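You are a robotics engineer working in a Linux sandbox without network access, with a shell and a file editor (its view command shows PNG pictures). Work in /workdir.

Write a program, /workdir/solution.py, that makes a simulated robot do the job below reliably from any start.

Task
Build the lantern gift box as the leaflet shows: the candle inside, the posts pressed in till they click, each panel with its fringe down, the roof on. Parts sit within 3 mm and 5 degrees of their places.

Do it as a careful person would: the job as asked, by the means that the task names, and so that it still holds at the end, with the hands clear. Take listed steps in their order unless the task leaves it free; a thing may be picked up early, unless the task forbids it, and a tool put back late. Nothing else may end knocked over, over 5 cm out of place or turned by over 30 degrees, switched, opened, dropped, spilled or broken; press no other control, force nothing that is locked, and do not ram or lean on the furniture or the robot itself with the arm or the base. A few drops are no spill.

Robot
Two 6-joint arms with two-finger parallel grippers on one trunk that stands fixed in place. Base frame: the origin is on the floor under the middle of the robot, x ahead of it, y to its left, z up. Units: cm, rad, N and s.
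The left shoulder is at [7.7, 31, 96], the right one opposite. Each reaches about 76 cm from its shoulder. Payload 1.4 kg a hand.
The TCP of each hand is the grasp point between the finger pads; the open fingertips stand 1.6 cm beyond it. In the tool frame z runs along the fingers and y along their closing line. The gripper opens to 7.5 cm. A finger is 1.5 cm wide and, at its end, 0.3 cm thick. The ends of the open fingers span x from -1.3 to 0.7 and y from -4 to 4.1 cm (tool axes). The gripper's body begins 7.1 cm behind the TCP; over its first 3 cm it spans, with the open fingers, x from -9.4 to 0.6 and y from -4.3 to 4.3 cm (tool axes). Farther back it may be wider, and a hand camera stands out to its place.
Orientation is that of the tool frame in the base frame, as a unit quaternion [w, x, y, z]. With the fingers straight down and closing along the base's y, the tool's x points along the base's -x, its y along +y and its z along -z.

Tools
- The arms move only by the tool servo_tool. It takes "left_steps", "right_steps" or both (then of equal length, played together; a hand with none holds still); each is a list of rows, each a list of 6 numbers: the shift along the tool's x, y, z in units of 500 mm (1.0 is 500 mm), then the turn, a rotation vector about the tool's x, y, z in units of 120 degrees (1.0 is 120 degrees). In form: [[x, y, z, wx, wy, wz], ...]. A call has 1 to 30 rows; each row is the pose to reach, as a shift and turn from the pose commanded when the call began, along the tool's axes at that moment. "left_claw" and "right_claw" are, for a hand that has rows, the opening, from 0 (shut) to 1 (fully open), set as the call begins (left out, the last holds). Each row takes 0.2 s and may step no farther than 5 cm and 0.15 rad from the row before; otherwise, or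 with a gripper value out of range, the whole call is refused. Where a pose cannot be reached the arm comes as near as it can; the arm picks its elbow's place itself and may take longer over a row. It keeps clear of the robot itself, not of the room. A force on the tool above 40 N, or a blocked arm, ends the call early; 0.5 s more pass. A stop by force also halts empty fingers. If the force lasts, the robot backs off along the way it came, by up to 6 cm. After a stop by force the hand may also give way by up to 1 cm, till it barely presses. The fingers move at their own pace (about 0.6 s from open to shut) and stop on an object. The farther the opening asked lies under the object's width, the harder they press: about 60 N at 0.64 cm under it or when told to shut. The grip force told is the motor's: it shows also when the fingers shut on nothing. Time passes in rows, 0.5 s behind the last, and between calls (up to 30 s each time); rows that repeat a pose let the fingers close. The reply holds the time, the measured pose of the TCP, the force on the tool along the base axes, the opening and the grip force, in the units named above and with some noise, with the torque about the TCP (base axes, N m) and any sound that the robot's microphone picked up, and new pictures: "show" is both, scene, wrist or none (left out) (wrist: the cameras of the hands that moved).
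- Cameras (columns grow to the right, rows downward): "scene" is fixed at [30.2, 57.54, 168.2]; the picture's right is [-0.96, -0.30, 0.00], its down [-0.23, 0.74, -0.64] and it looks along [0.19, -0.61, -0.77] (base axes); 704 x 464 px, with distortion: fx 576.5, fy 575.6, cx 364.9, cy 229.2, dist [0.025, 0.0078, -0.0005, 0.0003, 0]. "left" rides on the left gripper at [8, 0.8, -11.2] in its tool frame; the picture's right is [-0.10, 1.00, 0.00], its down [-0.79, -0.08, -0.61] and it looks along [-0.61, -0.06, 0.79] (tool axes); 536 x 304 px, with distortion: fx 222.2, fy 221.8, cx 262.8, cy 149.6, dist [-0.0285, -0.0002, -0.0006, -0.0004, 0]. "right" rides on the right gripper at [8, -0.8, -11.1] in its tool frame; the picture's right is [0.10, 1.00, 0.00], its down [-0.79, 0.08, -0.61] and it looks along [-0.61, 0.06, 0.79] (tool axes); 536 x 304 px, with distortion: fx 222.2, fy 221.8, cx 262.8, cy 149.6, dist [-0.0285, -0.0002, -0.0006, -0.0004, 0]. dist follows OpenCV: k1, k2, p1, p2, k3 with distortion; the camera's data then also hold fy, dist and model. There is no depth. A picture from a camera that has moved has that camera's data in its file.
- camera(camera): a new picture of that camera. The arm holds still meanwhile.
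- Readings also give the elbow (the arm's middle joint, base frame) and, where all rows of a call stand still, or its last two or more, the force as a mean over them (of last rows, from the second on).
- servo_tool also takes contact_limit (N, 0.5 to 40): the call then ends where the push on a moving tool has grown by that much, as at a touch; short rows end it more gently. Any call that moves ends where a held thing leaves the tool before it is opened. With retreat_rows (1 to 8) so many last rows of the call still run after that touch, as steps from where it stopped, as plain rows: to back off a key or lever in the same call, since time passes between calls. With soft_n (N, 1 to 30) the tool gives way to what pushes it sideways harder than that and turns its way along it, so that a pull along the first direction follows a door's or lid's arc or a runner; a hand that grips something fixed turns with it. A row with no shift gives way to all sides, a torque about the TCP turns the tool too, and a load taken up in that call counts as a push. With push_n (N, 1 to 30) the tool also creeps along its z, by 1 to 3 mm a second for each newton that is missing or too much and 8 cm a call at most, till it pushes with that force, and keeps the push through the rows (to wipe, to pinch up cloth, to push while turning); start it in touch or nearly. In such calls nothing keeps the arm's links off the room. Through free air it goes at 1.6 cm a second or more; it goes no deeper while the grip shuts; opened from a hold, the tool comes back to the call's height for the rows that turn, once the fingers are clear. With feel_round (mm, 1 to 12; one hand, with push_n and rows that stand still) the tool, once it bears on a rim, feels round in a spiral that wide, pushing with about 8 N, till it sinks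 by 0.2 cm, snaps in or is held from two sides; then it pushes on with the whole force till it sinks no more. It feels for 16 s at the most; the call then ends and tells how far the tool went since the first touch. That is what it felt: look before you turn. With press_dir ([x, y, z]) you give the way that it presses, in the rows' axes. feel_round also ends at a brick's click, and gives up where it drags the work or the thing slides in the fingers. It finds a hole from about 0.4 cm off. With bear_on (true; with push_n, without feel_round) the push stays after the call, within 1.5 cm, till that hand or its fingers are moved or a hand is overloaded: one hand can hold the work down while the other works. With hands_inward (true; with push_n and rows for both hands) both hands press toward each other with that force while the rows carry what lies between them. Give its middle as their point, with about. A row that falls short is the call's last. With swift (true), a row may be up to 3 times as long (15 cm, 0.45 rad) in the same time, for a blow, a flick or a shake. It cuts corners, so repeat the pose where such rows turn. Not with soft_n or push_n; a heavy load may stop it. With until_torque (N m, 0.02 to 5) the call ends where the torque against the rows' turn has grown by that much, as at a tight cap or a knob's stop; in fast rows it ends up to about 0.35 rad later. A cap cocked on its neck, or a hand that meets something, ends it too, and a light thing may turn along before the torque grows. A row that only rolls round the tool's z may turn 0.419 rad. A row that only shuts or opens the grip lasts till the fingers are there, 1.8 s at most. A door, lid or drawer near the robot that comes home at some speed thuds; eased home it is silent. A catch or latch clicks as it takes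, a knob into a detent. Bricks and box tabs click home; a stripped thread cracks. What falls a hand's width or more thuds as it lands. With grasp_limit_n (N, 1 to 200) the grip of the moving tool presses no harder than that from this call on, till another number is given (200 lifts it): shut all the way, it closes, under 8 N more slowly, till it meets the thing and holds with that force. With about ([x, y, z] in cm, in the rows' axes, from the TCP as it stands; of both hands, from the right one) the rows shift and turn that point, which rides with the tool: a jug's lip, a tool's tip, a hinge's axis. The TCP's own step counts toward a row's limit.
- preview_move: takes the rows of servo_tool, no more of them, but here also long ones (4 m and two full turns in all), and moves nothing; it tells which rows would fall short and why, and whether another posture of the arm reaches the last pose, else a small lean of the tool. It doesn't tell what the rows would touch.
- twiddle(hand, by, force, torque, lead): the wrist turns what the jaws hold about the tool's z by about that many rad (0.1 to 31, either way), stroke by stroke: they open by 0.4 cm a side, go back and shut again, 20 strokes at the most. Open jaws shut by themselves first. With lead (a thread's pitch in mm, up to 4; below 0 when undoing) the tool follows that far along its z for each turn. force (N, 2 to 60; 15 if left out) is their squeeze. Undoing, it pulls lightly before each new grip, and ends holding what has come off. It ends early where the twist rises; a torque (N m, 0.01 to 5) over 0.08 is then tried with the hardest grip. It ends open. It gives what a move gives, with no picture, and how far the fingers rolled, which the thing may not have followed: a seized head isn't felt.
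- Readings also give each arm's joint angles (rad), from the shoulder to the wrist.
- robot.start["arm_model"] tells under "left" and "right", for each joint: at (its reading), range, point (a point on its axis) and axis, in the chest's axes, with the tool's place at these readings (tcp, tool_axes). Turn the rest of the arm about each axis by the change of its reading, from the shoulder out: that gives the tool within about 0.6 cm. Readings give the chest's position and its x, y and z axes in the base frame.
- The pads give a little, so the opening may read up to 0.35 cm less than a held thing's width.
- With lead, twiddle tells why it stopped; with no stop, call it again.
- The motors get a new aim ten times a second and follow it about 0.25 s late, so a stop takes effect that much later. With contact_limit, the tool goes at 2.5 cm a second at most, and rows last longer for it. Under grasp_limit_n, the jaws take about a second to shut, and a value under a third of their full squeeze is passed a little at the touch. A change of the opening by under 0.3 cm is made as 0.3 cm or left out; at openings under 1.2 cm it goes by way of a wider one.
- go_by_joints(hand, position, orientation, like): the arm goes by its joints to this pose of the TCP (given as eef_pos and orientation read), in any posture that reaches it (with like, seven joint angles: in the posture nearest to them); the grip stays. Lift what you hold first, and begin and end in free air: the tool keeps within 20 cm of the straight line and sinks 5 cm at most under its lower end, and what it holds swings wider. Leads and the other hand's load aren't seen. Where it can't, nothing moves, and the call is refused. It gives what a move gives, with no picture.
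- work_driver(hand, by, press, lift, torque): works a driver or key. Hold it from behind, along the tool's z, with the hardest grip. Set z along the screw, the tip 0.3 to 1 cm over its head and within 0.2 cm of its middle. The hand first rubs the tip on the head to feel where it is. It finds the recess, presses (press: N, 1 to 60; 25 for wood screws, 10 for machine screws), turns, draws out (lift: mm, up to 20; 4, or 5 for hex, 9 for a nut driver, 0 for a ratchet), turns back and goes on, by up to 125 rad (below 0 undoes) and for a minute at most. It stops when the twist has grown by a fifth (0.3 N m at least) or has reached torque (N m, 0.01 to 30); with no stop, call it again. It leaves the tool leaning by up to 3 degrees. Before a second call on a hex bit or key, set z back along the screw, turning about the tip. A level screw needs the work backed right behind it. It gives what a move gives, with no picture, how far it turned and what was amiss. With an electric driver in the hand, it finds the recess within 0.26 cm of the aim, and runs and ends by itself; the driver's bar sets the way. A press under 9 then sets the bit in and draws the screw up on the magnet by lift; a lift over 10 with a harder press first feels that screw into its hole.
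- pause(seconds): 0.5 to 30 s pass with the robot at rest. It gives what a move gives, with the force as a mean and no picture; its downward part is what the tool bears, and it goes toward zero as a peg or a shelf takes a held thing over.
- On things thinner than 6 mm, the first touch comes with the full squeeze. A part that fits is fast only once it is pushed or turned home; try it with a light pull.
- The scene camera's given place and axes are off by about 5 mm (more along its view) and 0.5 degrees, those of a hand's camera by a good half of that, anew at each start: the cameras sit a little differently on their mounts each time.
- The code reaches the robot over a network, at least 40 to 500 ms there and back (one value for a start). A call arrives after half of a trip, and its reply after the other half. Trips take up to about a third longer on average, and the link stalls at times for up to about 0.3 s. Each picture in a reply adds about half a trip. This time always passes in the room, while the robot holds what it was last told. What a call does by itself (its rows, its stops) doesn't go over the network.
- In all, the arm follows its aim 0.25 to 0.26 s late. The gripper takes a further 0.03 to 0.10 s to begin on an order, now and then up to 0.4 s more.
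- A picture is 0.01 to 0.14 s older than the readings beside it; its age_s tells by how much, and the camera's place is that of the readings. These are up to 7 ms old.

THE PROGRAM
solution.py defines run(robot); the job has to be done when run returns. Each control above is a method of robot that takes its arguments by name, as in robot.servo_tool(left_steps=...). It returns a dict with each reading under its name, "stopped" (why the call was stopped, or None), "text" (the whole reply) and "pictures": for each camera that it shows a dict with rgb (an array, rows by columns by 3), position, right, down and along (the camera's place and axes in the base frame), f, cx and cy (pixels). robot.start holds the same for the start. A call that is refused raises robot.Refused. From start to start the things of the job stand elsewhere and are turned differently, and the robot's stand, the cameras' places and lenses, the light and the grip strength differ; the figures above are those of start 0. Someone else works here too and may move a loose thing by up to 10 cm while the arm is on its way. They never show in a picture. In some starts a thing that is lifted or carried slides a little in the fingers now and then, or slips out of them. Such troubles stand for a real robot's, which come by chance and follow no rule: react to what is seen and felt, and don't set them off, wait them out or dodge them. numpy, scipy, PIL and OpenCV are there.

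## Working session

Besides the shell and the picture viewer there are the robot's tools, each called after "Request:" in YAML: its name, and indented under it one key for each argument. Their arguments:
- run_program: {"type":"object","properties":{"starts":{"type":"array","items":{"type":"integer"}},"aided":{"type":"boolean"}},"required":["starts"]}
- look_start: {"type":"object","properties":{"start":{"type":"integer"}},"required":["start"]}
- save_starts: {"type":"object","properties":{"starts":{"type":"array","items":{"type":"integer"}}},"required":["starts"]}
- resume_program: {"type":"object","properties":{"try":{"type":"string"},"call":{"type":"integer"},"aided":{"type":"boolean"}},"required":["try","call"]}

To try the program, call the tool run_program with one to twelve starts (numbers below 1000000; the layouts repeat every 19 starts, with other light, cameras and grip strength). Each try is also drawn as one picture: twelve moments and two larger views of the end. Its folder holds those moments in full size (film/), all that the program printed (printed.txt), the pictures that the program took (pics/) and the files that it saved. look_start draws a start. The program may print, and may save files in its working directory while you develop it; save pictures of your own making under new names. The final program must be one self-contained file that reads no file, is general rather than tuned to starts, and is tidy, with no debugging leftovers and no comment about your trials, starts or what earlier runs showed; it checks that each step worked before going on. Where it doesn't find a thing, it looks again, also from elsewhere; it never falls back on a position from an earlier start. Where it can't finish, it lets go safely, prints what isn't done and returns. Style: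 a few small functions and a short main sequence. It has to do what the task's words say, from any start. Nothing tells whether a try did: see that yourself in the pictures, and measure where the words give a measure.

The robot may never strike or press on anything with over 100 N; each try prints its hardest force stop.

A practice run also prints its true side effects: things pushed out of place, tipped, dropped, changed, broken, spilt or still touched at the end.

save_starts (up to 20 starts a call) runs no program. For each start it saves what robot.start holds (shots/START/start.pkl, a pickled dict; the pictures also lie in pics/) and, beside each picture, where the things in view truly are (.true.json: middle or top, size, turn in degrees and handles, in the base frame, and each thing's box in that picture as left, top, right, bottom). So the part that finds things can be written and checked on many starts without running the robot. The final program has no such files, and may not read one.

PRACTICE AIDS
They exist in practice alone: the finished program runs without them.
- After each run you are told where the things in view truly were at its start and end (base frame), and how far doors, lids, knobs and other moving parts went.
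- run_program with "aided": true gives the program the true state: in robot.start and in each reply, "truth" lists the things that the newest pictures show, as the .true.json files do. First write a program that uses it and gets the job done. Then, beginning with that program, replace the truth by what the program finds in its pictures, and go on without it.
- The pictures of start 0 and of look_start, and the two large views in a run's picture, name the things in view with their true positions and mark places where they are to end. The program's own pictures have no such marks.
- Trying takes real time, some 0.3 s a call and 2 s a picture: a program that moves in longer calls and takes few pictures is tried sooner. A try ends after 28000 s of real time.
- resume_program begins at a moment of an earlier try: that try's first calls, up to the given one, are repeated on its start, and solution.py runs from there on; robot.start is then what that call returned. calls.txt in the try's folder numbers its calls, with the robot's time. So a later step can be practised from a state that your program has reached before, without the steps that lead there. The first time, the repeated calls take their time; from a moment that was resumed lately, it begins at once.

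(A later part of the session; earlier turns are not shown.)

```bash
cd /workdir && cat src/3_vision.py src/4_arm.py
```

```text
# ---------------------------------------------------------------- seeing

class View:
    """One picture, white-balanced on the table, and what hides things in it."""

    def __init__(self, picture, camera, blinds):
        self.camera, self.blinds = camera, blinds
        self.focal = np.array([picture['f'], picture.get('fy', picture['f'])])
        self.centre = np.array([picture['cx'], picture['cy']])
        self.lens = np.array(picture.get('dist', np.zeros(5)), float)
        image = picture['rgb'].astype(np.float32) / 255
        r, g, b = cv2.split(cv2.blur(image, (5, 5)))
        table = (b > 1.15 * r) & (b < 2.2 * r) & (g > r) & (b > g) & (b > .25)
        if table.mean() > .02:
            image *= TINT[BLUE] / np.median(image[table], 0)
        self.image, self.linear, self.soft = image, image ** 2.2, cv2.GaussianBlur(image, (0, 0), 1.2)
        self.size = np.array(image.shape[1::-1])

    def project(self, points):
        local = moved(inv(self.camera.pose()), points)
        x = local[..., :2] / np.maximum(local[..., 2:], .1)
        r2 = np.minimum((x * x).sum(-1, keepdims=True), 4)
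        k1, k2, p1, p2 = self.lens[:4]
        x = x * (1 + k1 * r2 + k2 * r2 * r2 + 2 * (p1 * x[..., 1:] + p2 * x[..., :1])) + r2 * [p2, p1]
        return x * self.focal + self.centre

    def rays(self, pixels):
        x = cv2.undistortPoints(((pixels - self.centre) / self.focal).reshape(-1, 1, 2), np.eye(3), self.lens)
        rays = np.c_[x[:, 0], np.ones(len(x))] @ self.camera.pose()[:3, :3].T
        return rays / norm(rays, axis=1, keepdims=True)

    def shows(self, pixels):
        return ((pixels > 4) & (pixels < self.size - 5)).all(-1)

    def likeness(self, pixels, colours):
        """From 0 to 1: how like these colours the picture is at these pixels."""
        ratio = np.log((sample(self.soft, pixels) + .06) / (TINT[colours] + .06))
        hue = np.square(np.diff(ratio)).sum(-1) / LATITUDE[colours] ** 2
        return np.exp(-(hue + (ratio.mean(-1) / .6) ** 2) / 2)

    def bare(self, things):
        """The share of these things at which the picture shows the bare table."""
        pixels = self.project(np.vstack([moved(thing.pose(), .75 * solid.outline[:, :3] + .25 * solid.corners.mean(0))
                                         for thing in things for solid in thing.solids]))
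        pixels = pixels[self.shows(pixels)]
        return (self.likeness(pixels, BLUE) > .4).mean() if len(pixels) else 0


def sample(image, pixels):
    grid = pixels.reshape(len(pixels), -1, 2).astype(np.float32)
    colours = cv2.remap(image, grid, None, cv2.INTER_LINEAR, borderMode=cv2.BORDER_REPLICATE)
    return colours.reshape(pixels.shape[:-1] + image.shape[2:])


def cast(eye, rays, bodies):
    """Distance and colour of what each ray meets first."""
    depth, colour = np.full(len(rays), 1e3), np.full(len(rays), BLUE)
    for solids, T in bodies:
        origin, local = moved(inv(T), eye), rays @ T[:3, :3]
        for solid in solids:
            middle = solid.corners.mean(0)
            beside = norm(middle - origin) ** 2 - (local @ (middle - origin)) ** 2
            near = np.flatnonzero(beside < np.square(solid.corners - middle).sum(1).max())
            slope = solid.planes[:, :3] @ local[near].T + 1e-12
            reach = -(solid.planes @ np.r_[origin, 1])[:, None] / slope
            entries = np.where(slope < 0, reach, -1e3)
            entry, leave = entries.max(0), np.where(slope > 0, reach, 1e3).min(0)
            hit = (entry > 0) & (entry < leave) & (entry < depth[near])
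            depth[near[hit]], colour[near[hit]] = entry[hit], solid.colours[entries.argmax(0)[hit]]
    return depth, colour


class Edges:
    """The points of a thing's outline that should show a change of colour in a view."""

    def __init__(self, view, thing, bodies):
        self.view, self.thing = view, thing
        T, eye = thing.pose(), view.camera.pose()[:3, 3]
        points = moved(T, thing.outline[:, :3])
        pixels = view.project(points)
        along = view.project(points + .01 * thing.outline[:, 3:] @ T[:3, :3].T) - pixels
        normal = along[:, ::-1] * (1, -1) / (norm(along, axis=1, keepdims=True) + 1e-12)
        index = np.flatnonzero(view.shows(pixels))
        sides, self.sure = np.zeros((0, 4), int), np.zeros(0, bool)
        if len(index):
            rays = view.rays(pixels[index, None] + normal[index, None] * np.c_[[-1.8, -.15, .15, 1.8]])
            depth, sides = (a.reshape(-1, 4) for a in cast(eye, rays, bodies))
            good = ((sides[:, 0] == sides[:, 1]) & (sides[:, 2] == sides[:, 3]) & (sides[:, 1] != sides[:, 2])
                    & (sides != HAND).all(1) & (depth[:, 1:3].min(1) > norm(points[index] - eye, axis=1) - .4))
            ground = eye + rays[::4] * (eye[2] - TABLE) / np.maximum(-rays[::4, 2:], 1e-3)
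            self.sure = ((sides != BLUE).all(1) | ((ground[:, 0] < 76) & (abs(ground[:, 1]) < 62)))[good]
            index, sides = index[good], sides[good]
        step = TINT[sides[:, 2]] - TINT[sides[:, 1]]
        self.index, self.normal, self.step = index, normal[index], step / norm(step, axis=1, keepdims=True)

    def locate(self):
        """The points' pixels, and how these move with the errors in the filter."""
        points = moved(self.thing.pose(), self.thing.outline[self.index, :3])
        pixels, *nudged = self.view.project(points + np.vstack([0 * X, X, Y, Z])[:, None] * 1e-3)
        slope = np.stack([(other - pixels) * 1e3 for other in nudged], 2)
        by_twist = np.concatenate([slope, np.cross(points[:, None], slope)], 2)
        return pixels, by_twist @ (self.thing.jacobian() - self.view.camera.jacobian())

    def measure(self, pixels, reach):
        """How far off the nearest fitting edge in the picture lies, and how clear it is."""
        def profile(image, offsets):
            line = pixels[:, None] + self.normal[:, None] * offsets[..., None]
            return sum(sample(image, line + k * self.normal[:, None, ::-1] * (1, -1)) for k in (-1, 0, 1)) / 3

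        offsets = np.arange(-reach - 1.5, reach + 1.6, .5)
        colours = profile(self.view.image, offsets)
        change = colours[:, 4:] - colours[:, :-4]
        rise = np.maximum((change * self.step[:, None]).sum(2), 0) ** 2 / (norm(change, axis=2) + 1e-6)
        peaks = rise[:, 1:-1] * (rise[:, 1:-1] >= rise[:, :-2]) * (rise[:, 1:-1] > rise[:, 2:])
        best = (np.sqrt(peaks) * np.exp(-(offsets[3:-3] / reach) ** 2)).argmax(1)
        off, clear = offsets[3:-3][best], np.clip((peaks[np.arange(len(best)), best] - .03) / .08, 0, 1)
        offsets = np.arange(-3.5, 3.6, .5)
        around = offsets - np.c_[[-.5, 0, .5]]
        for _ in range(2):
            change = around * np.exp(-around ** 2 / 1.3) @ profile(self.view.linear, off[:, None] + offsets)
            left, middle, right = (change * change[:, 1:2]).sum(2).T
            off = off + np.clip((right - left) / 4 / np.maximum(2 * middle - left - right, 1e-9), -.6, .6)
        return off, clear


def best_guess(state, edges):
    """Tries many errors that the filter allows and returns the one that lays the edges best."""
    pixels, J = (np.concatenate(parts) for parts in zip(*[e.locate() for e in edges]))
    normal, step = np.vstack([e.normal for e in edges]), np.vstack([e.step for e in edges])
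    some = np.linspace(0, len(pixels) - 1, 160).astype(int)
    pixels, J, normal, step = pixels[some], J[some], normal[some], step[some]
    across = np.einsum('ni,nik->nk', normal, J)
    variance, modes = np.linalg.eigh(across @ state.P @ across.T)
    wide = variance > len(some)
    if not wide.any():
        return 0
    basis = state.P @ across.T @ modes[:, wide] / np.sqrt(variance[wide])
    size = np.sqrt(variance[wide] / len(some))
    random, soft = np.random.default_rng(0), edges[0].view.soft
    tries = random.normal(size=(int(min(3000, 100 * size.prod())), len(size))) * 1.4
    for _ in range(3):
        at = pixels + (J @ basis @ tries.T).transpose(2, 0, 1)
        rise = ((sample(soft, at + 1.5 * normal) - sample(soft, at - 1.5 * normal)) * step).sum(2)
        best = tries[np.argsort(.002 * np.square(tries).sum(1) - rise.clip(-.1, .15).mean(1))[:10]]
        tries = np.vstack([best, best.repeat(25, 0) + random.normal(size=(250, len(size))) * 1.5 / size])
    return basis @ best[0]


def fit(view, group, things):
    """Moves the filter so that the group's edges lie on the picture's. Returns the share that do."""
    state = group[0].state
    start = state.x.copy()

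    def visible():
        bodies = view.blinds + [(thing.solids, thing.pose()) for thing in things]
        return [e for e in (Edges(view, thing, bodies) for thing in group) if len(e.index)]

    edges = visible()
    if sum(len(e.index) for e in edges) < 15:
        return None
    state.x += best_guess(state, edges)
    for reach in (4, 3, 2, 2):
        edges = visible() or edges if reach > 2 else edges
        weight, pull, hits = np.zeros_like(state.P), 0, []
        for e in edges:
            pixels, J = e.locate()
            off, clear = e.measure(pixels, reach)
            J = np.einsum('ni,nik->nk', e.normal, J)
            weighted = J.T * clear / (1 + (off / (.25 * reach)) ** 2)
            weight, pull = weight + weighted @ J, pull + weighted @ off
            hits.append(((abs(off) < 1) & (clear > .3))[e.sure])
        after = np.linalg.solve(np.eye(len(start)) + state.P @ weight, state.P)
        state.x = start + after @ (pull + weight @ (state.x - start))
    state.P = (after + after.T) / 2
    for e, hit in zip(edges, hits):
        e.thing.match = hit.mean() if len(hit) >= 10 else None
    hits = np.concatenate(hits)
    return hits.mean() if len(hits) >= 15 else None


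def agreement(view, bodies, T, shifts):
    """How well the picture's colours agree with these bodies standing on the table at T, for each shift."""
    corners = np.vstack([moved(local, solid.corners) for solids, local in bodies for solid in solids])
    cloud = np.random.default_rng(0).uniform(corners.min(0) - (2, 2, 0), corners.max(0) + (2, 2, 0), (400, 3))
    eye = view.camera.pose()[:3, 3]
    rays = moved(T, cloud) - eye
    rays /= norm(rays, axis=1, keepdims=True)
    depth, colours = cast(eye, rays, [(solids, T @ local) for solids, local in bodies])
    depth = np.minimum(depth, (eye[2] - TABLE) / np.maximum(-rays[:, 2], .01))
    pixels = view.project(eye + rays * depth[:, None] + shifts[:, None])
    like = np.where(view.shows(pixels), view.likeness(pixels, colours), .2)
    weights = (colours != BLUE) / np.sqrt(np.bincount(colours)[colours])
    return like @ weights / (weights.sum() + 1e-9) * (.5 + like[:, colours == BLUE].mean(1) / 2)


def search(view, bodies, cells, period, taken):
    """The poses on the table, away from the taken places, at which these bodies look most like the picture."""
    def best(places, angles, steps):
        shifts, found = grid(steps, steps), []
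        for place in places:
            poses = [pose(place) @ turn for turn in turns(angles, period)]
            vacant = (norm((place + shifts)[:, None] - np.reshape(taken, (-1, 3)), axis=2) > 7).all(1)
            scores = np.array([agreement(view, bodies, T, shifts) for T in poses]) * vacant
            k, shift = np.unravel_index(scores.argmax(), scores.shape)
            found.append((scores.max(), pose(shifts[shift]) @ poses[k]))
        return sorted(found, key=lambda hit: -hit[0])

    coarse = best(cells[view.shows(view.project(cells))], 2, np.arange(-6, 6, 1.5))
    return best([T[:3, 3] for _, T in coarse[:4]], int(period / .2), np.arange(-2.1, 2.2, .7))


# ---------------------------------------------------------------- arms

LINKS = [(0, 0, 0), (2, 0, 0), (0, 0, 26.4), (-6, 0, 24.5), (0, 0, 7.4), (0, 0, 0)]
AXES = np.array([Z, Y, Y, Y, -X, Z])
TCP, HAND_MIDDLE = pose((4.4, 0, 16.63)), (-4.4, 0, -12)
LOWEST, HIGHEST = np.array([-2.4, -1.4, .4, -1.53, -1.53, -2.05]), np.array([2.4, 2.05, 3.05, 1.53, 1.53, 2.05])
STIFFNESS = np.array([80, 80, 80, 10, 10, 10]) * 100
WOBBLE = free(.1, .003)
RUN_UP = np.array([.02, -.02, -.02, .04, -.03, .03])
ROW_UNITS = np.repeat([50, 2 * np.pi / 3], 3)


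def frames(q):
    """The frames of the six joints and of the tool, from the arm's foot."""
    chain = [np.eye(4)]
    for link, axis, angle in zip(LINKS, AXES, q):
        chain.append(chain[-1] @ pose(link, axis * angle))
    return np.array(chain[1:] + [chain[-1] @ TCP])


def angles(T):
    wrist = (T @ inv(TCP))[:3, 3]
    swing = np.arctan2(wrist[1], wrist[0])
    R = pose(turn=-swing * Z)[:3, :3] @ T[:3, :3]
    side, pitch = np.arcsin(R[1, 2].clip(-1, 1)), np.arctan2(R[0, 2], -R[2, 2])
    out = norm(wrist[:2]) - LINKS[1][0] - LINKS[4][2] * np.sin(pitch)
    up = wrist[2] + LINKS[4][2] * np.cos(pitch)
    upper, fore = norm(LINKS[2]), norm(LINKS[3])
    bend = np.arccos(np.clip((out ** 2 + up ** 2 - upper ** 2 - fore ** 2) / (2 * upper * fore), -1, 1))
    shoulder = np.arctan2(out, up) - np.arctan2(fore * np.sin(bend), upper + fore * np.cos(bend))
    elbow = bend + np.arctan2(-LINKS[3][0], LINKS[3][2])
    return np.array([swing, shoulder, elbow, np.pi - pitch - shoulder - elbow, side, np.arctan2(R[1, 0], R[1, 1])])


def levers(q, point):
    """How a point of the tool frame moves with each joint."""
    chain = frames(q)
    axes = np.einsum('nij,nj->ni', chain[:6, :3, :3], AXES)
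    return np.cross(axes, moved(chain[6], np.array(point)) - chain[:6, :3, 3])


def leeway(q):
    return min((q - LOWEST).min(), (HIGHEST - q).min())


def between(a, b, step):
    """Motor angles from a to b, so close that the tool goes at most a step from one to the next."""
    change = twist(inv(frames(a)[6]) @ frames(b)[6])
    if norm(change[:3]) < step and norm(change[3:]) < .035 * step + .01 and abs(b - a).max() < .2:
        return [b]
    return between(a, (a + b) / 2, step) + between((a + b) / 2, b, step)


def pointing(heading, lean):
    """The tool with its fingers down, leaning so that they point toward the heading."""
    return pose(turn=heading * Z) @ pose(turn=(np.pi - lean) * Y)


def camera_pose(picture):
    T = pose(picture['position'])
    T[:3, :3] = Rotation.from_matrix(np.c_[picture['right'], picture['down'], picture['along']]).as_matrix()
    return T


def hand_solids(opening, margin):
    """Fingers, body, wrist and camera in the tool frame."""
    def finger(side, z, far, thick):
        middle = ((.7 + far) / 2, side * (opening + thick) / 2)
        return ring(.7 - far + 2 * margin, thick + 2 * margin, z, middle)

    fingers = [Solid(finger(side, -7.1, -7, 2.2), finger(side, 1.6 + margin, -.75, .3), HAND) for side in (1, -1)]
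    return fingers + [box(10 + 2 * margin, max(10, opening + 5), -10, margin - 7.1, HAND, at=(-4.4, 0)),
                      box(8, 8, -26, -10, HAND, at=(-4.4, 0))]


class Arm:
    """An arm whose true pose follows from its motor angles and the errors in the filter."""

    def __init__(self, robot, state, side):
        self.robot, self.state, self.side = robot, state, side
        self.foot = pose(np.add(robot.start['chest position'], (6, 30 if side == 'left' else -30, 0)))
        self.slot = state.add((.03,) * 3 + (.06,) * 3 + (3e-4,) * 6 + free(1, .01) + WOBBLE)
        self.q = np.zeros(6)
        self.read(robot.start)
        self.command, self.lag, self.load, self.snapped = self.q, np.zeros(6), None, False
        mount = inv(self.foot @ frames(self.q)[6]) @ camera_pose(robot.start['pictures'][side])
        self.camera = Thing(state, 'camera', self, mount, free(.25, .005))

    def read(self, reply):
        w, *vector = reply[self.side + '_orientation']
        q = angles(inv(self.foot) @ pose(reply[self.side + '_eef_pos'], Rotation.from_quat([*vector, w]).as_rotvec()))
        self.state.fade(slice(self.slot.stop - 6, self.slot.stop), np.exp(-norm(q - self.q) / .7), WOBBLE)
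        self.q, self.opening = q, reply[self.side + '_width']

    def errors(self, q):
        """What the joints, the foot and the tool are off by near these motor angles."""
        offset, flex, foot, tool = self.state.x[self.slot].reshape(4, 6)
        return offset + flex * levers(q, HAND_MIDDLE)[:, 2], self.foot @ pose(foot[:3], foot[3:]), pose(tool[:3], tool[3:])

    def pose(self, q=None):
        q = self.q if q is None else q
        joints, foot, tool = self.errors(q)
        return foot @ frames(q + joints)[6] @ tool

    def solve(self, T):
        joints, foot, tool = self.errors(angles(inv(self.foot) @ T))
        return angles(inv(foot) @ T @ inv(tool)) - joints

    def jacobian(self):
        offset, flex, foot, tool = np.arange(self.slot.start, self.slot.stop).reshape(4, 6)
        joints, base, _ = self.errors(self.q)
        J = np.zeros((6, len(self.state.x)))
        J[:, offset] = np.transpose([adjoint(T)[:, 3:] @ axis for T, axis in zip(base @ frames(self.q + joints), AXES)])
        J[:, flex] = J[:, offset] * levers(self.q, HAND_MIDDLE)[:, 2]
        J[:, foot], J[:, tool] = adjoint(base), adjoint(self.pose())
        return J

    def call(self, rows, **options):
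        """Sends rows to the robot. Returns why it stopped early, if it did."""
        reply = self.robot.servo_tool(**{self.side + '_steps': rows}, **options)
        self.read(reply)
        self.reply = reply
        self.snapped |= 'snap' in reply.get('heard', '')
        stopped = reply['stopped'] or ('out of reach' if 'reach' in reply['text'] else None)
        if stopped:
            self.command = self.q if 'measured' in stopped else self.q + self.lag
        if self.load and self.opening < .4 * WAYS[self.load.kind].width and not options.get(self.side + '_claw'):
            raise Trouble(f'the {self.load.kind} slipped out')
        return stopped

    def follow(self, path, step=3.5, **options):
        """Moves through these motor angles. Returns why it stopped early, if it did."""
        commands = [self.command]
        for q in path:
            commands += between(commands[-1], np.clip(q + self.lag, LOWEST, HIGHEST), step)
        for first in range(1, len(commands), 30):
            part, back = commands[first:first + 30], inv(frames(self.command)[6])
            self.command = part[-1]
            stopped = self.call([(twist(back @ frames(q)[6]) / ROW_UNITS).tolist() for q in part], **options)
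            if stopped:
                return stopped
        return None

    def aim(self):
        return self.pose(self.command - self.lag)

    def line(self, T, step=1.5, **options):
        start = self.aim()
        change = twist(inv(start) @ T)
        count = int(norm(change[:3]) / 1.2) + 1
        path = [self.solve(start @ pose(*(change * (i + 1) / count).reshape(2, 3))) for i in range(count)]
        return self.follow(path, step, **options)

    def held(self):
        return inv(self.pose()) @ self.load.pose() if self.load else np.eye(4)

    def miss(self, T):
        """How far the foot of the load, or the empty grip, is from where it would be with the tool at T."""
        points = moved(self.held(), self.load.foot) if self.load else np.array([4 * Y, -4 * Y])
        return norm((moved(T, points) - moved(self.pose(), points)) * (1, 1, .4), axis=1).max()

    def settle(self, T, within):
        """Comes to rest with every joint arriving from the same side, so that friction always acts alike."""
        q = self.solve(T)
        if leeway(q) < 0:
            raise Trouble('out of reach')
        for gain in (1, .7, .5):
            stopped = self.follow([q + RUN_UP * share for share in (1, 1, .6, .3, .1, 0, 0)])
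            if stopped:
                raise Trouble(stopped)
            self.lag = np.clip(self.lag + gain * np.clip(q - self.q, -.02, .02), -.06, .06)
            if self.miss(T) < within:
                break

    def grip(self, opening, force=200):
        self.call([[0] * 6], **{self.side + '_claw': opening / 7.5}, grasp_limit_n=force)

    def press(self, force):
        """Presses the load down for a moment, by aiming beyond it with the springy joints."""
        give = -force * levers(self.q, self.held()[:3, 3])[:, 2] / STIFFNESS
        self.follow([self.q + share * give for share in (.5, 1, 1, 1, .5, 0)])

    def feel(self):
        """Feels round for the hole under the load."""
        self.call([[0] * 6] * 3, push_n=10, feel_round=12, press_dir=(-self.pose()[2, :3]).tolist())
        self.command = self.q
```

```bash
cd /workdir && cat src/5_bench.py
```

```text
# ---------------------------------------------------------------- the workbench: looking and moving about

UPRIGHT = free(.04, .006)
SLIDE = np.array([.6, .1, .6, .03, .15, .04])
HAND_CAMERA = box(6, 5, -15, -9, HAND, at=(8.5, 0))
CELLS = grid(np.arange(30, 72, 11), np.arange(-50, 56, 11)) + TABLE * Z
LOOKOUTS = [(30, 30, -.3), (32, 16, -.9), (36, 12, .1), (30, 38, .3), (22, 24, -.2), (38, 28, -.6), (24, 8, -.6)]
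Fit = namedtuple('Fit', 'score share local x P')


class Bench:
    """Both arms and all things on the table."""

    def __init__(self, robot):
        self.robot, self.state = robot, Filter()
        self.arms = [Arm(robot, self.state, side) for side in ('left', 'right')]
        self.camera = Thing(self.state, 'camera', None, camera_pose(robot.start['pictures']['scene']), free(.5, .009))
        self.base, self.stand, self.rack, self.roof, self.candle = self.loose = [
            Thing(self.state, kind) for kind in ('base', 'stand', 'rack', 'roof', 'candle')]
        self.posts = [Thing(self.state, 'post', self.stand, pose((x, y, 2.2)), UPRIGHT) for x, y in CORNERS * 2.8]
        self.panels = [Thing(self.state, 'panel', self.rack, pose((0, y, .8)), UPRIGHT) for y in (-5.55, -1.85, 1.85, 5.55)]
        self.all, self.busy = self.loose + self.posts + self.panels, list(self.arms)

    def things(self):
        return [thing for thing in self.all if not thing.root().lost]

    def group(self, root):
        return [thing for thing in self.all if thing.root() is root]

    def trial(self, view, root, spread, T=None, handicap=0):
        """What a fit would give if the thing had moved so much, or stood at T."""
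        x, P, local, lost = self.state.x.copy(), self.state.P.copy(), root.local, root.lost
        if T is None:
            root.loosen(spread, root.parent and root.parent.pose())
        else:
            root.put(None, T, spread)
        share = fit(view, self.group(root), self.things())
        result = Fit((share or 0) - handicap, share, root.local, self.state.x, self.state.P)
        self.state.x, self.state.P, root.local, root.lost = x, P, local, lost
        return result

    def elsewhere(self, view, root):
        """Trials at the free places where the picture looks like the thing."""
        bodies = [(thing.solids, np.eye(4) if thing is root else thing.local) for thing in self.group(root)]
        taken = [thing.pose()[:3, 3] for thing in self.things() if thing.parent is None and thing is not root]
        cells = CELLS if root.local is None else CELLS[norm(CELLS - root.pose()[:3, 3], axis=1) < 25]
        return [self.trial(view, root, flat(1, .1), T, handicap=.25)
                for score, T in search(view, bodies, cells, PERIOD[root.kind], taken) if score > .3]

    def follow(self, view, root):
        """Fits a thing and all that rides on it to the view, first as if it had kept still."""
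        trials, bare = [], 1
        if not root.lost:
            spread = SLIDE if root.parent else np.array(flat(.6, .06))
            trials, bare = [self.trial(view, root, .04 * spread)], view.bare(self.group(root))
            if trials[0].share is None:
                return
            if trials[0].share < .75:
                trials.append(self.trial(view, root, spread, handicap=.05))
        if not root.parent and bare > .12 and all(trial.score < .6 for trial in trials):
            trials += self.elsewhere(view, root)
        best = max(trials, key=lambda trial: trial.score, default=None)
        if best and best.score > .4:
            root.lost, (_, root.seen, root.local, self.state.x, self.state.P) = False, best
        elif not root.parent and bare > .5:
            root.lost = True

    def look(self, arm=None):
        """Takes a picture and corrects all that it shows."""
        if arm:
            arm.call([[0] * 6], show='wrist')
        picture = arm.reply['pictures'][arm.side] if arm else self.robot.camera(camera='scene')['pictures']['scene']
        blinds = [(hand_solids(each.opening, .4), each.pose()) for each in self.arms]
        view = View(picture, arm.camera if arm else self.camera, blinds)
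        for root in sorted((thing for thing in self.all if thing.root() is thing), key=lambda thing: thing.lost):
            root.seen = None
            self.follow(view, root)
        return view

    def survey(self, arm, lookouts):
        side = np.sign(arm.foot[1, 3])
        for x, y, heading in lookouts:
            self.travel(arm, pose((x, side * y, 98)) @ pointing(side * heading, .35))
            self.look(arm)

    def locate(self, thing):
        """Looks for a lost thing from everywhere."""
        if thing.lost:
            self.rest()
            self.look()
        for arm, lookout in product(self.arms, LOOKOUTS):
            if thing.lost:
                self.survey(arm, [lookout])
        if thing.lost:
            raise Trouble(f'the {thing.kind} is nowhere to be seen')

    def room(self, points, ignore=()):
        """How far these points are from all things on the table."""
        gaps = [9]
        for thing in self.things():
            if thing not in ignore and thing.root().parent is None:
                local = moved(inv(thing.pose()), points)
                local = local[norm(local, axis=1) < 16]
                gaps += [(local @ s.planes[:, :3].T + s.planes[:, 3]).max(1).min() for s in thing.solids if len(local)]
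        return min(gaps)

    def travel(self, arm, goal):
        """Goes up, across and down to the goal, no higher than it takes to clear everything."""
        self.rest(but=arm)
        start, points, routes = arm.aim(), hand_points(arm.opening), []
        if arm.load:
            points = np.vstack([points, moved(arm.held(), arm.load.outline[::2, :3])])
        for level in max(start[2, 3], goal[2, 3]) + np.arange(0, 22, 2):
            up, down = climb(arm, start, level), climb(arm, goal, level)[::-1]
            sweep = [moved(arm.pose(q), points) for q in [up[-1]] + between(up[-1], down[0], 3)]
            gap = min(min(self.room(at), at[:, 2].min() - TABLE + 1) for at in sweep)
            routes.append((gap, up[2::2] + [up[-1], down[0]] + down[1:]))
            if gap > 2:
                break
        self.busy = list({*self.busy, arm})
        stopped = arm.follow(max(routes, key=lambda route: route[0])[1])
        if stopped:
            raise Trouble(stopped)

    def rest(self, but=None):
        """Parks the arms at the sides."""
        busy, self.busy = [arm for arm in self.arms if arm in self.busy], []
        for arm in busy:
            if arm is not but:
                outward = pose(turn=.95 * np.sign(arm.foot[1, 3]) * Z)
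                self.travel(arm, arm.foot @ outward @ pose((27, 0, 4)) @ pointing(0, .35))
                self.busy = []

    def align(self, arm, goal, within):
        """Settles at a goal that depends on what is seen, till what is seen agrees."""
        for _ in range(4):
            arm.settle(goal(), within)
            self.look(arm)
            if arm.miss(goal()) < within:
                break


def climb(arm, T, level):
    """Motor angles that take the tool straight up to a level, leaning where it would else not reach."""
    path, foot = [arm.solve(T)], arm.held()[:3, 3]
    while T[2, 3] < level - .5:
        T = raised(T, 1.5)
        for _ in range(12):
            if leeway(arm.solve(T)) > .04:
                break
            pivot = pose(moved(T, foot))
            outward = np.cross(pivot[:3, 3] - arm.foot[:3, 3], Z)
            T = pivot @ pose(turn=.04 * outward / norm(outward)) @ inv(pivot) @ T
        else:
            break
        path.append(arm.solve(T))
    return path


def hand_points(opening):
    return np.vstack([solid.outline[::4, :3] for solid in hand_solids(opening, 0) + [HAND_CAMERA]])
```

```bash
cd /workdir && cat src/6_job.py dbg.py mk.sh
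```

```text
# ---------------------------------------------------------------- choosing how to take and where to put

Plan = namedtuple('Plan', 'cost arm part grasp seat')


def grasps(kind):
    """Tool poses in the part's frame, with their lean."""
    way = WAYS[kind]
    for turn, lean in product(turns(way.headings), np.radians(range(5, 62, 5))):
        if kind == 'base':
            for side in (4.25, -4.25):
                yield lean, turn @ pose((0, side, way.grip)) @ pointing(0, lean) @ pose((-.5 * np.sin(lean), 0, -1.6))
        else:
            yield lean, turn @ pose(way.grip * Z) @ pointing(0, lean)


def strain(arm, T, rise):
    """How awkward it is to work between this pose and so much above it."""
    postures = [arm.solve(T), arm.solve(raised(T, rise))]
    spare = min(map(leeway, postures))
    if spare < .03:
        return np.inf
    return 2 * max(0, .15 - spare) + max(0, .95 - min(q[2] for q in postures)) + .05 * abs(postures[0][5])


def plan(bench, parts, seats, rise):
    """The easiest way to take one of the parts to one of the seats, which are poses in the room."""
    way, options = WAYS[parts[0].kind], []
    for arm, part, (lean, grasp) in product(bench.arms, parts, grasps(parts[0].kind)):
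        cost = abs(lean - way.lean) + strain(arm, part.pose() @ grasp, way.approach)
        for seat in seats if cost < np.inf else ():
            options.append(Plan(cost + strain(arm, seat @ grasp, rise), arm, part, grasp, seat))
    best, points = Plan(np.inf, *[None] * 4), hand_points(way.opening)
    for option in sorted(options, key=lambda option: option.cost):
        if option.cost >= best.cost:
            break
        gap = min(bench.room(moved(T @ option.grasp, points), [option.part]) for T in (option.part.pose(), option.seat))
        cost = option.cost + .3 * max(0, 1.2 - gap)
        if gap > .1 and cost < best.cost:
            best = option._replace(cost=cost)
    if not best.arm:
        raise Trouble(f'the {parts[0].kind} is out of reach')
    return best


def vacant_place(bench, thing, near):
    """A place on the table with room around it."""
    places = grid(np.arange(33, 43, 1.5), np.arange(-21, 22, 1.5)) + TABLE * Z
    group = bench.group(thing)
    return pose(min(places, key=lambda place: norm(place[:2] - near)
                    + 6 * max(0, 3.5 - bench.room(thing.outline[::3, :3] + place, group))))


def within_reach(bench, part, T):
    return any(lean < WAYS[part.kind].lean + .3 and strain(arm, T @ grasp, WAYS[part.kind].approach) < .4
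               for arm, (lean, grasp) in product(bench.arms, grasps(part.kind)))


def nearer(bench, holder):
    """The shortest clear shift that brings all parts in a holder within easy reach."""
    group = bench.group(holder)
    outline = moved(holder.pose(), holder.outline[::3, :3])
    for shift in sorted(grid(np.arange(-20, 1, 2), np.arange(-12, 13, 2)), key=norm):
        clear = not shift.any() or bench.room(np.vstack([outline + shift * share for share in (.5, 1)]), group) > 2.5
        if clear and all(within_reach(bench, part, pose(shift) @ part.pose()) for part in group[1:]):
            return shift
    return 0 * Z


# ---------------------------------------------------------------- taking and putting

def take(bench, way_to):
    """Closes the fingers on a part. Returns how far the part was off the planned grasp."""
    _, arm, part, grasp, _ = way_to
    way, root, planned = WAYS[part.kind], part.root(), part.pose()

    def above():
        if root.lost or norm(part.pose()[:3, 3] - planned[:3, 3]) > 4:
            raise Trouble(f'the {root.kind} has moved')
        return raised(part.pose() @ grasp, way.approach)

    arm.grip(way.opening)
    bench.travel(arm, above())
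    bench.look(arm)
    bench.align(arm, above, way.tolerance)
    if not root.seen:
        root.lost = True
    arm.line(raised(above(), -way.approach - (part is bench.base)))
    bench.look(arm)
    if part is bench.base:
        arm.line(arm.pose())
    off = twist(inv(arm.pose()) @ part.pose() @ grasp)
    if root.lost or norm(off[:2]) > .7:
        raise Trouble(f'the {part.kind} is not between the fingers')
    arm.grip(0, way.squeeze)
    say('  took', part.kind, arm.opening, off * [1, 1, 1, 57, 57, 57])  #D
    if abs(arm.opening - way.width) > min(.35, .6 * way.width):
        raise Trouble(f'the fingers missed the {part.kind}')
    return pose(off[:3] * (1, 0, 1), off[3:] * Y)


def lift(bench, way_to):
    _, arm, part, grasp, _ = way_to
    part.put(arm, take(bench, way_to) @ inv(grasp), free(0, 0))
    part.loosen(.15 * SLIDE, arm.pose())
    arm.load = part
    arm.line(raised(part.pose() @ grasp, 2.5), step=1)
    bench.look(arm)


def withdraw(arm, way):
    arm.load = None
    arm.grip(way.opening)
    arm.line(raised(arm.pose(), way.approach + 1))


def put_down(bench, arm, place):
    """Stands the load on the table."""
    part, tool = arm.load, place @ inv(arm.held())
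    tool = raised(tool, -part.outline[:, 2].min() if part.kind == 'post' else 0)
    bench.travel(arm, raised(tool, 2.5))
    arm.settle(raised(tool, 1.2), .4)
    arm.line(raised(tool, -.8))
    T = part.pose()
    part.put(None, pose((*T[:2, 3], TABLE), yaw(T) * Z), flat(.4, .04))
    withdraw(arm, WAYS[part.kind])
    bench.look(arm)


def drag(bench, handle, shift):
    """Slides a holder over the table by one of the parts that stand in it."""
    holder, way = handle.parent, WAYS[handle.kind]
    way_to = plan(bench, [handle], [pose(shift) @ handle.pose()], way.approach)
    take(bench, way_to)
    arm = way_to.arm
    start = arm.pose()
    arm.line(pose(shift) @ arm.aim(), step=1)
    arm.line(arm.pose())
    T = arm.pose() @ inv(start) @ holder.pose()
    holder.put(None, pose((*T[:2, 3], TABLE), yaw(T) * Z), flat(.7, .07))
    withdraw(arm, way)
    bench.look(arm)


def set_in(bench, arm, seat):
    """Sets the load into a seat that is given in the base's frame."""
    part, way, random = arm.load, WAYS[arm.load.kind], np.random.default_rng(0)

    def tool(height):
        if bench.base.lost:
            raise Trouble('the base has moved')
        return pose(aside) @ raised(bench.base.pose() @ seat @ inv(arm.held()), height)

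    def offset():
        return moved(inv(bench.base.pose() @ seat) @ part.pose(), part.foot) - part.foot

    rel = lambda: twist(inv(bench.base.pose() @ seat) @ part.pose()) * [1, 1, 1, 57, 57, 57]  #D
    aside = 0 * Z
    bench.travel(arm, tool(way.sinks + 2))
    bench.look(arm)
    for _ in range(8):
        bench.align(arm, lambda: tool(way.sinks + .6), .12)
        arm.snapped = False
        say('  hover', rel())  #D
        arm.line(tool(way.sinks - (.6 if part.kind == 'post' else 1.4)), step=.4)
        say('  down', rel())  #D
        if part.kind == 'post':
            if offset()[:, 2].mean() > way.sinks - .3:
                arm.feel()
                say('  felt', rel(), arm.snapped)  #D
            else:
                arm.line(tool(0))
            for force in (12, 20, 28, 36):
                if not arm.snapped and offset()[:, 2].mean() < .8:
                    arm.press(force)
                    say('  press', force, rel(), arm.snapped)  #D
        elif offset()[:, 2].max() < way.sinks - .4:
            arm.line(tool(-.6))
        bench.base.loosen(flat(.15, .01))
        bench.look(arm)
        say('  end', rel(), offset()[:, 2].max(), abs(offset()[:, :2]).max())  #D
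        if arm.snapped if part.kind == 'post' else offset()[:, 2].max() < .4 and abs(offset()[:, :2].mean(0)).max() < .4:
            part.put(bench.base, seat, free(.08, .01))
            withdraw(arm, way)
            bench.look(arm)
            say('  left at', bench.state.x[part.slot] * [1, 1, 1, 57, 57, 57], part.match)  #D
            return
        arm.line(raised(arm.pose(), way.sinks + 1.2 - offset()[:, 2].min()))
        aside = random.uniform(-.15, .15, 3) * (1, 1, 0)
    raise Trouble(f'the {part.kind} does not go in')


def persist(bench, step, *things):
    """Does a step, and after a trouble looks again and tries anew."""
    for attempts_left in (3, 2, 1, 0):
        try:
            for thing in things:
                bench.locate(thing.root())
            return step()
        except Trouble as trouble:
            say('TROUBLE', trouble)  #D
            back_off(bench)
            if not attempts_left:
                raise


def back_off(bench):
    for arm in bench.arms:
        if arm.load and arm.opening < .4 * WAYS[arm.load.kind].width:
            part, arm.load = arm.load, None
            part.put(None, part.pose(), free(0, 0))
            part.lost = True
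        if arm in bench.busy:
            if not arm.load:
                arm.grip(max(arm.opening, min(arm.opening + 1.5, 7.5)))
            arm.follow(climb(arm, arm.pose(), min(arm.pose()[2, 3] + 9, 100)))
            bench.look(arm)


# ---------------------------------------------------------------- the job

def bring_base(bench):
    """Stands the base where both arms reach all of it."""
    def step():
        place = vacant_place(bench, bench.base, (34, 2))
        way_to = plan(bench, [bench.base], [place @ turn for turn in turns(4)], 2.5)
        tell_plan(way_to)  #D
        if not way_to.arm.load:
            lift(bench, way_to)
        put_down(bench, way_to.arm, way_to.seat)

    persist(bench, step, bench.base)


def install(bench, parts, seat):
    """Takes the handiest of the parts to a seat in the base."""
    way, way_to = WAYS[parts[0].kind], None
    seats = [seat @ turn for turn in turns(way.symmetry)]

    def step():
        nonlocal way_to
        if not (way_to and way_to.arm.load):
            way_to = plan(bench, parts, [bench.base.pose() @ each for each in seats], way.sinks + 1.5)
            tell_plan(way_to)  #D
            way_to = way_to._replace(seat=min(seats, key=lambda each: norm(bench.base.pose() @ each - way_to.seat)))
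            lift(bench, way_to)
        set_in(bench, way_to.arm, way_to.seat)

    persist(bench, step, bench.base, *parts)


def unload(bench, holder, seats):
    """Installs all parts from a holder. One that stands too far is drawn near, and pushed back by its last part."""
    bench.locate(holder)
    parts, home, shift = bench.group(holder)[1:], holder.pose(), nearer(bench, holder)
    handle = min(parts, key=lambda part: min(norm((part.pose() - arm.foot)[:2, 3]) for arm in bench.arms))
    say('SHIFT', holder.kind, shift)  #D
    if shift.any():
        persist(bench, lambda: drag(bench, handle, shift), holder)
    for seat in seats:
        others = [part for part in parts if part.parent is not bench.base and not (part is handle and shift.any())]
        back = (home - holder.pose())[:3, 3]
        if not others and norm(back) > 3:
            persist(bench, lambda: drag(bench, handle, back * (1 - 1.5 / norm(back))), holder)
        install(bench, others or [handle], seat)


def build(bench):
    bench.rest()
    bench.look()
    for arm in bench.arms:
        bench.survey(arm, LOOKOUTS[:3])
    for thing in bench.loose:
        bench.locate(thing)
    bring_base(bench)
    install(bench, [bench.candle], pose(FLOOR * Z))
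    foot = min((arm.foot for arm in bench.arms), key=lambda foot: norm((foot - bench.stand.pose())[:2, 3]))
    sockets = [pose((x, y, DECK)) for x, y in CORNERS * SOCKET]
    unload(bench, bench.stand, sorted(sockets, key=lambda seat: -norm((bench.base.pose() @ seat - foot)[:2, 3])))
    unload(bench, bench.rack, [turn @ pose((0, SOCKET, DECK)) for turn in turns(4)])
    install(bench, [bench.roof], pose((DECK + POST - RIM) * Z))


def run(robot):
    bench = Bench(robot)
    try:
        build(bench)
    except (Trouble, robot.Refused) as trouble:
        missing = [part.kind for part in bench.all[3:] if part.parent is not bench.base]
        print(f'Stopped: {trouble}. Not done: {", ".join(missing)}.')
        for arm in bench.arms:
            if arm.load:
                put_down(bench, arm, vacant_place(bench, arm.load, arm.pose()[:2, 3]))
    bench.rest()
    bench.look()


# ================= development only
import pickle, time, traceback
np.set_printoptions(precision=2, suppress=True, linewidth=200)
OUT = open('out.txt', 'w'); CALLS = []
def say(*a): OUT.write(' '.join(f'{x:.2f}' if isinstance(x, float) else str(x) for x in a) + '\n'); OUT.flush()
NAMES = dict(base='lantern base', stand='lantern post', rack='lantern panel', roof='lantern roof', candle='battery candle')
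class Spy:
    def __init__(s, robot):
        s.r, s.start, s.Refused, s.truth = robot, robot.start, robot.Refused, {}; CALLS.append(('start', {}, robot.start)); s.note(robot.start)
    def note(s, r):
        T = r.get('truth') or []
        if isinstance(T, dict): T = T.get('things', [])
        for n in set(t['name'] for t in T): s.truth[n] = [t for t in T if t['name'] == n]
    def __getattr__(s, name):
        def call(**k):
            r = getattr(s.r, name)(**k); CALLS.append((name, k, r)); s.note(r)
            extra = {a: b for a, b in r.items() if not (a in ('stopped', 'text', 'clock', 'truth', 'pictures') or a.startswith(('left', 'right', 'chest')))}
            extra.pop('taken', 0)
            if r['stopped'] or extra: say('   !', len(CALLS) - 1, r['stopped'], extra)
            return r
        return call
def overlay(v, things, fx=1.5):
    im = cv2.resize(np.clip(v.image[..., ::-1] * 255, 0, 255).astype(np.uint8), None, fx=fx, fy=fx, interpolation=cv2.INTER_CUBIC)
    bodies = v.blinds + [(t.solids, t.pose()) for t in things]
    for t in things:
        e = Edges(v, t, bodies)
        if not len(e.index): continue
        u, _ = e.locate(); off, cl = e.measure(u, 2)
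        for a, ok in zip(u, (abs(off) < 1) & (cl > .3)): cv2.circle(im, tuple((((a + .5) * fx - .5) * 16).astype(int)), 11, (0, 255, 0) if ok else (255, 0, 255), -1, cv2.LINE_AA, 4)
    return im
SHOTS = []; SNAPS = {}
def nodes(b): return b.arms + [b.camera] + [a.camera for a in b.arms] + b.all
def freeze(b):
    N = nodes(b); ix = lambda t: None if t is None else N.index(t)
    return dict(x=b.state.x, P=b.state.P, busy=[ix(a) for a in b.busy], things=[(ix(t.parent), t.local, t.lost) for t in N[2:]], arms=[(a.q, a.command, a.lag, a.opening, ix(a.load)) for a in b.arms])
def restore(b, d):
    N = nodes(b); get = lambda i: None if i is None else N[i]
    b.state.x, b.state.P, b.busy = d['x'], d['P'], [get(i) for i in d['busy']]
    for t, (p, l, lost) in zip(N[2:], d['things']): t.parent, t.local, t.lost = get(p), l, lost
    for a, (q, c, l, o, i) in zip(b.arms, d['arms']): a.q, a.command, a.lag, a.opening, a.load = q, c, l, o, get(i)
def thaw(robot, folder, n):
    C, _, S = pickle.load(open(f'/workdir/runs/{folder}/log.pkl', 'rb')); now = robot.start
    robot.start = C[0][2]; b = Bench(robot); robot.start = now; restore(b, pickle.loads(S[n]))
    return b
_look = Bench.look
def look(self, arm=None, *a, **k):
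    v = _look(self, arm, *a, **k); n = len(CALLS) - 1
    cv2.imwrite(f'o{n:03d}.jpg', overlay(v, self.things()))
    SHOTS.append((n, v.camera.pose(), v.blinds and [(e.opening, e.pose()) for e in self.arms], [(t.kind, t.pose(), self.things().index(t.root()), isinstance(t.parent, Arm)) for t in self.things()]))
    SNAPS[n] = pickle.dumps(freeze(self))
    say('  look', n, arm.side[0] if arm else 's', ' '.join(t.kind[:2] + ('LOST' if t.lost else f'{t.seen:.2f}') for t in self.all if t.root() is t and (t.seen is not None or t.lost)),
        *(['held', twist(arm.held() @ inv(arm.load.local)) * [1, 1, 1, 57, 57, 57]] if arm and arm.load else []))
    return v
Bench.look = look
_settle = Arm.settle
def settle(self, T, *a, **k):
    n = len(CALLS); s = _settle(self, T, *a, **k); say('  settle', len(CALLS) - 1, 'x%d' % (len(CALLS) - n), self.miss(T)); return s
Arm.settle = settle
def tell_plan(p): say('PLAN', len(CALLS) - 1, 't%d' % CALLS[-1][2].get('clock', 0), p.part.kind, p.arm.side, p.cost, 'lean %d' % round(np.degrees(np.arccos(-p.grasp[2, 2]))), p.part.pose()[:2, 3], p.seat[:2, 3])
def place_by_truth(b):
    for t in b.loose:
        L = b.robot.truth.get(NAMES[t.kind])
        if L: c = np.mean([a['centre'] for a in L], 0); t.put(None, pose([c[0], c[1], 74], Z * np.radians(L[0]['yaw'])), flat(.5, .03))
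def tell(b, *kinds):
    for k in kinds:
        say('   true', k, [(t['centre'], t['yaw'], t['tilt']) for t in b.robot.truth.get(NAMES.get(k, 'lantern ' + k), [])])
_run = run
def run(robot):
    try: _run(Spy(robot))
    except Exception: say(traceback.format_exc()); raise
    finally:
        say('calls', len(CALLS), 'clock', CALLS[-1][2].get('clock'), 'cpu', time.process_time())
        pickle.dump((CALLS, SHOTS, SNAPS), open('log.pkl', 'wb'))
#!/bin/bash
# mk.sh [experiment.py] : builds solution.py with the debug wrapper; mk.sh final : without
cd /workdir
if [ "$1" = final ]; then cat src/*.py | grep -v '#D$' > solution.py; else cat src/*.py $1 dbg.py > solution.py; fi
```

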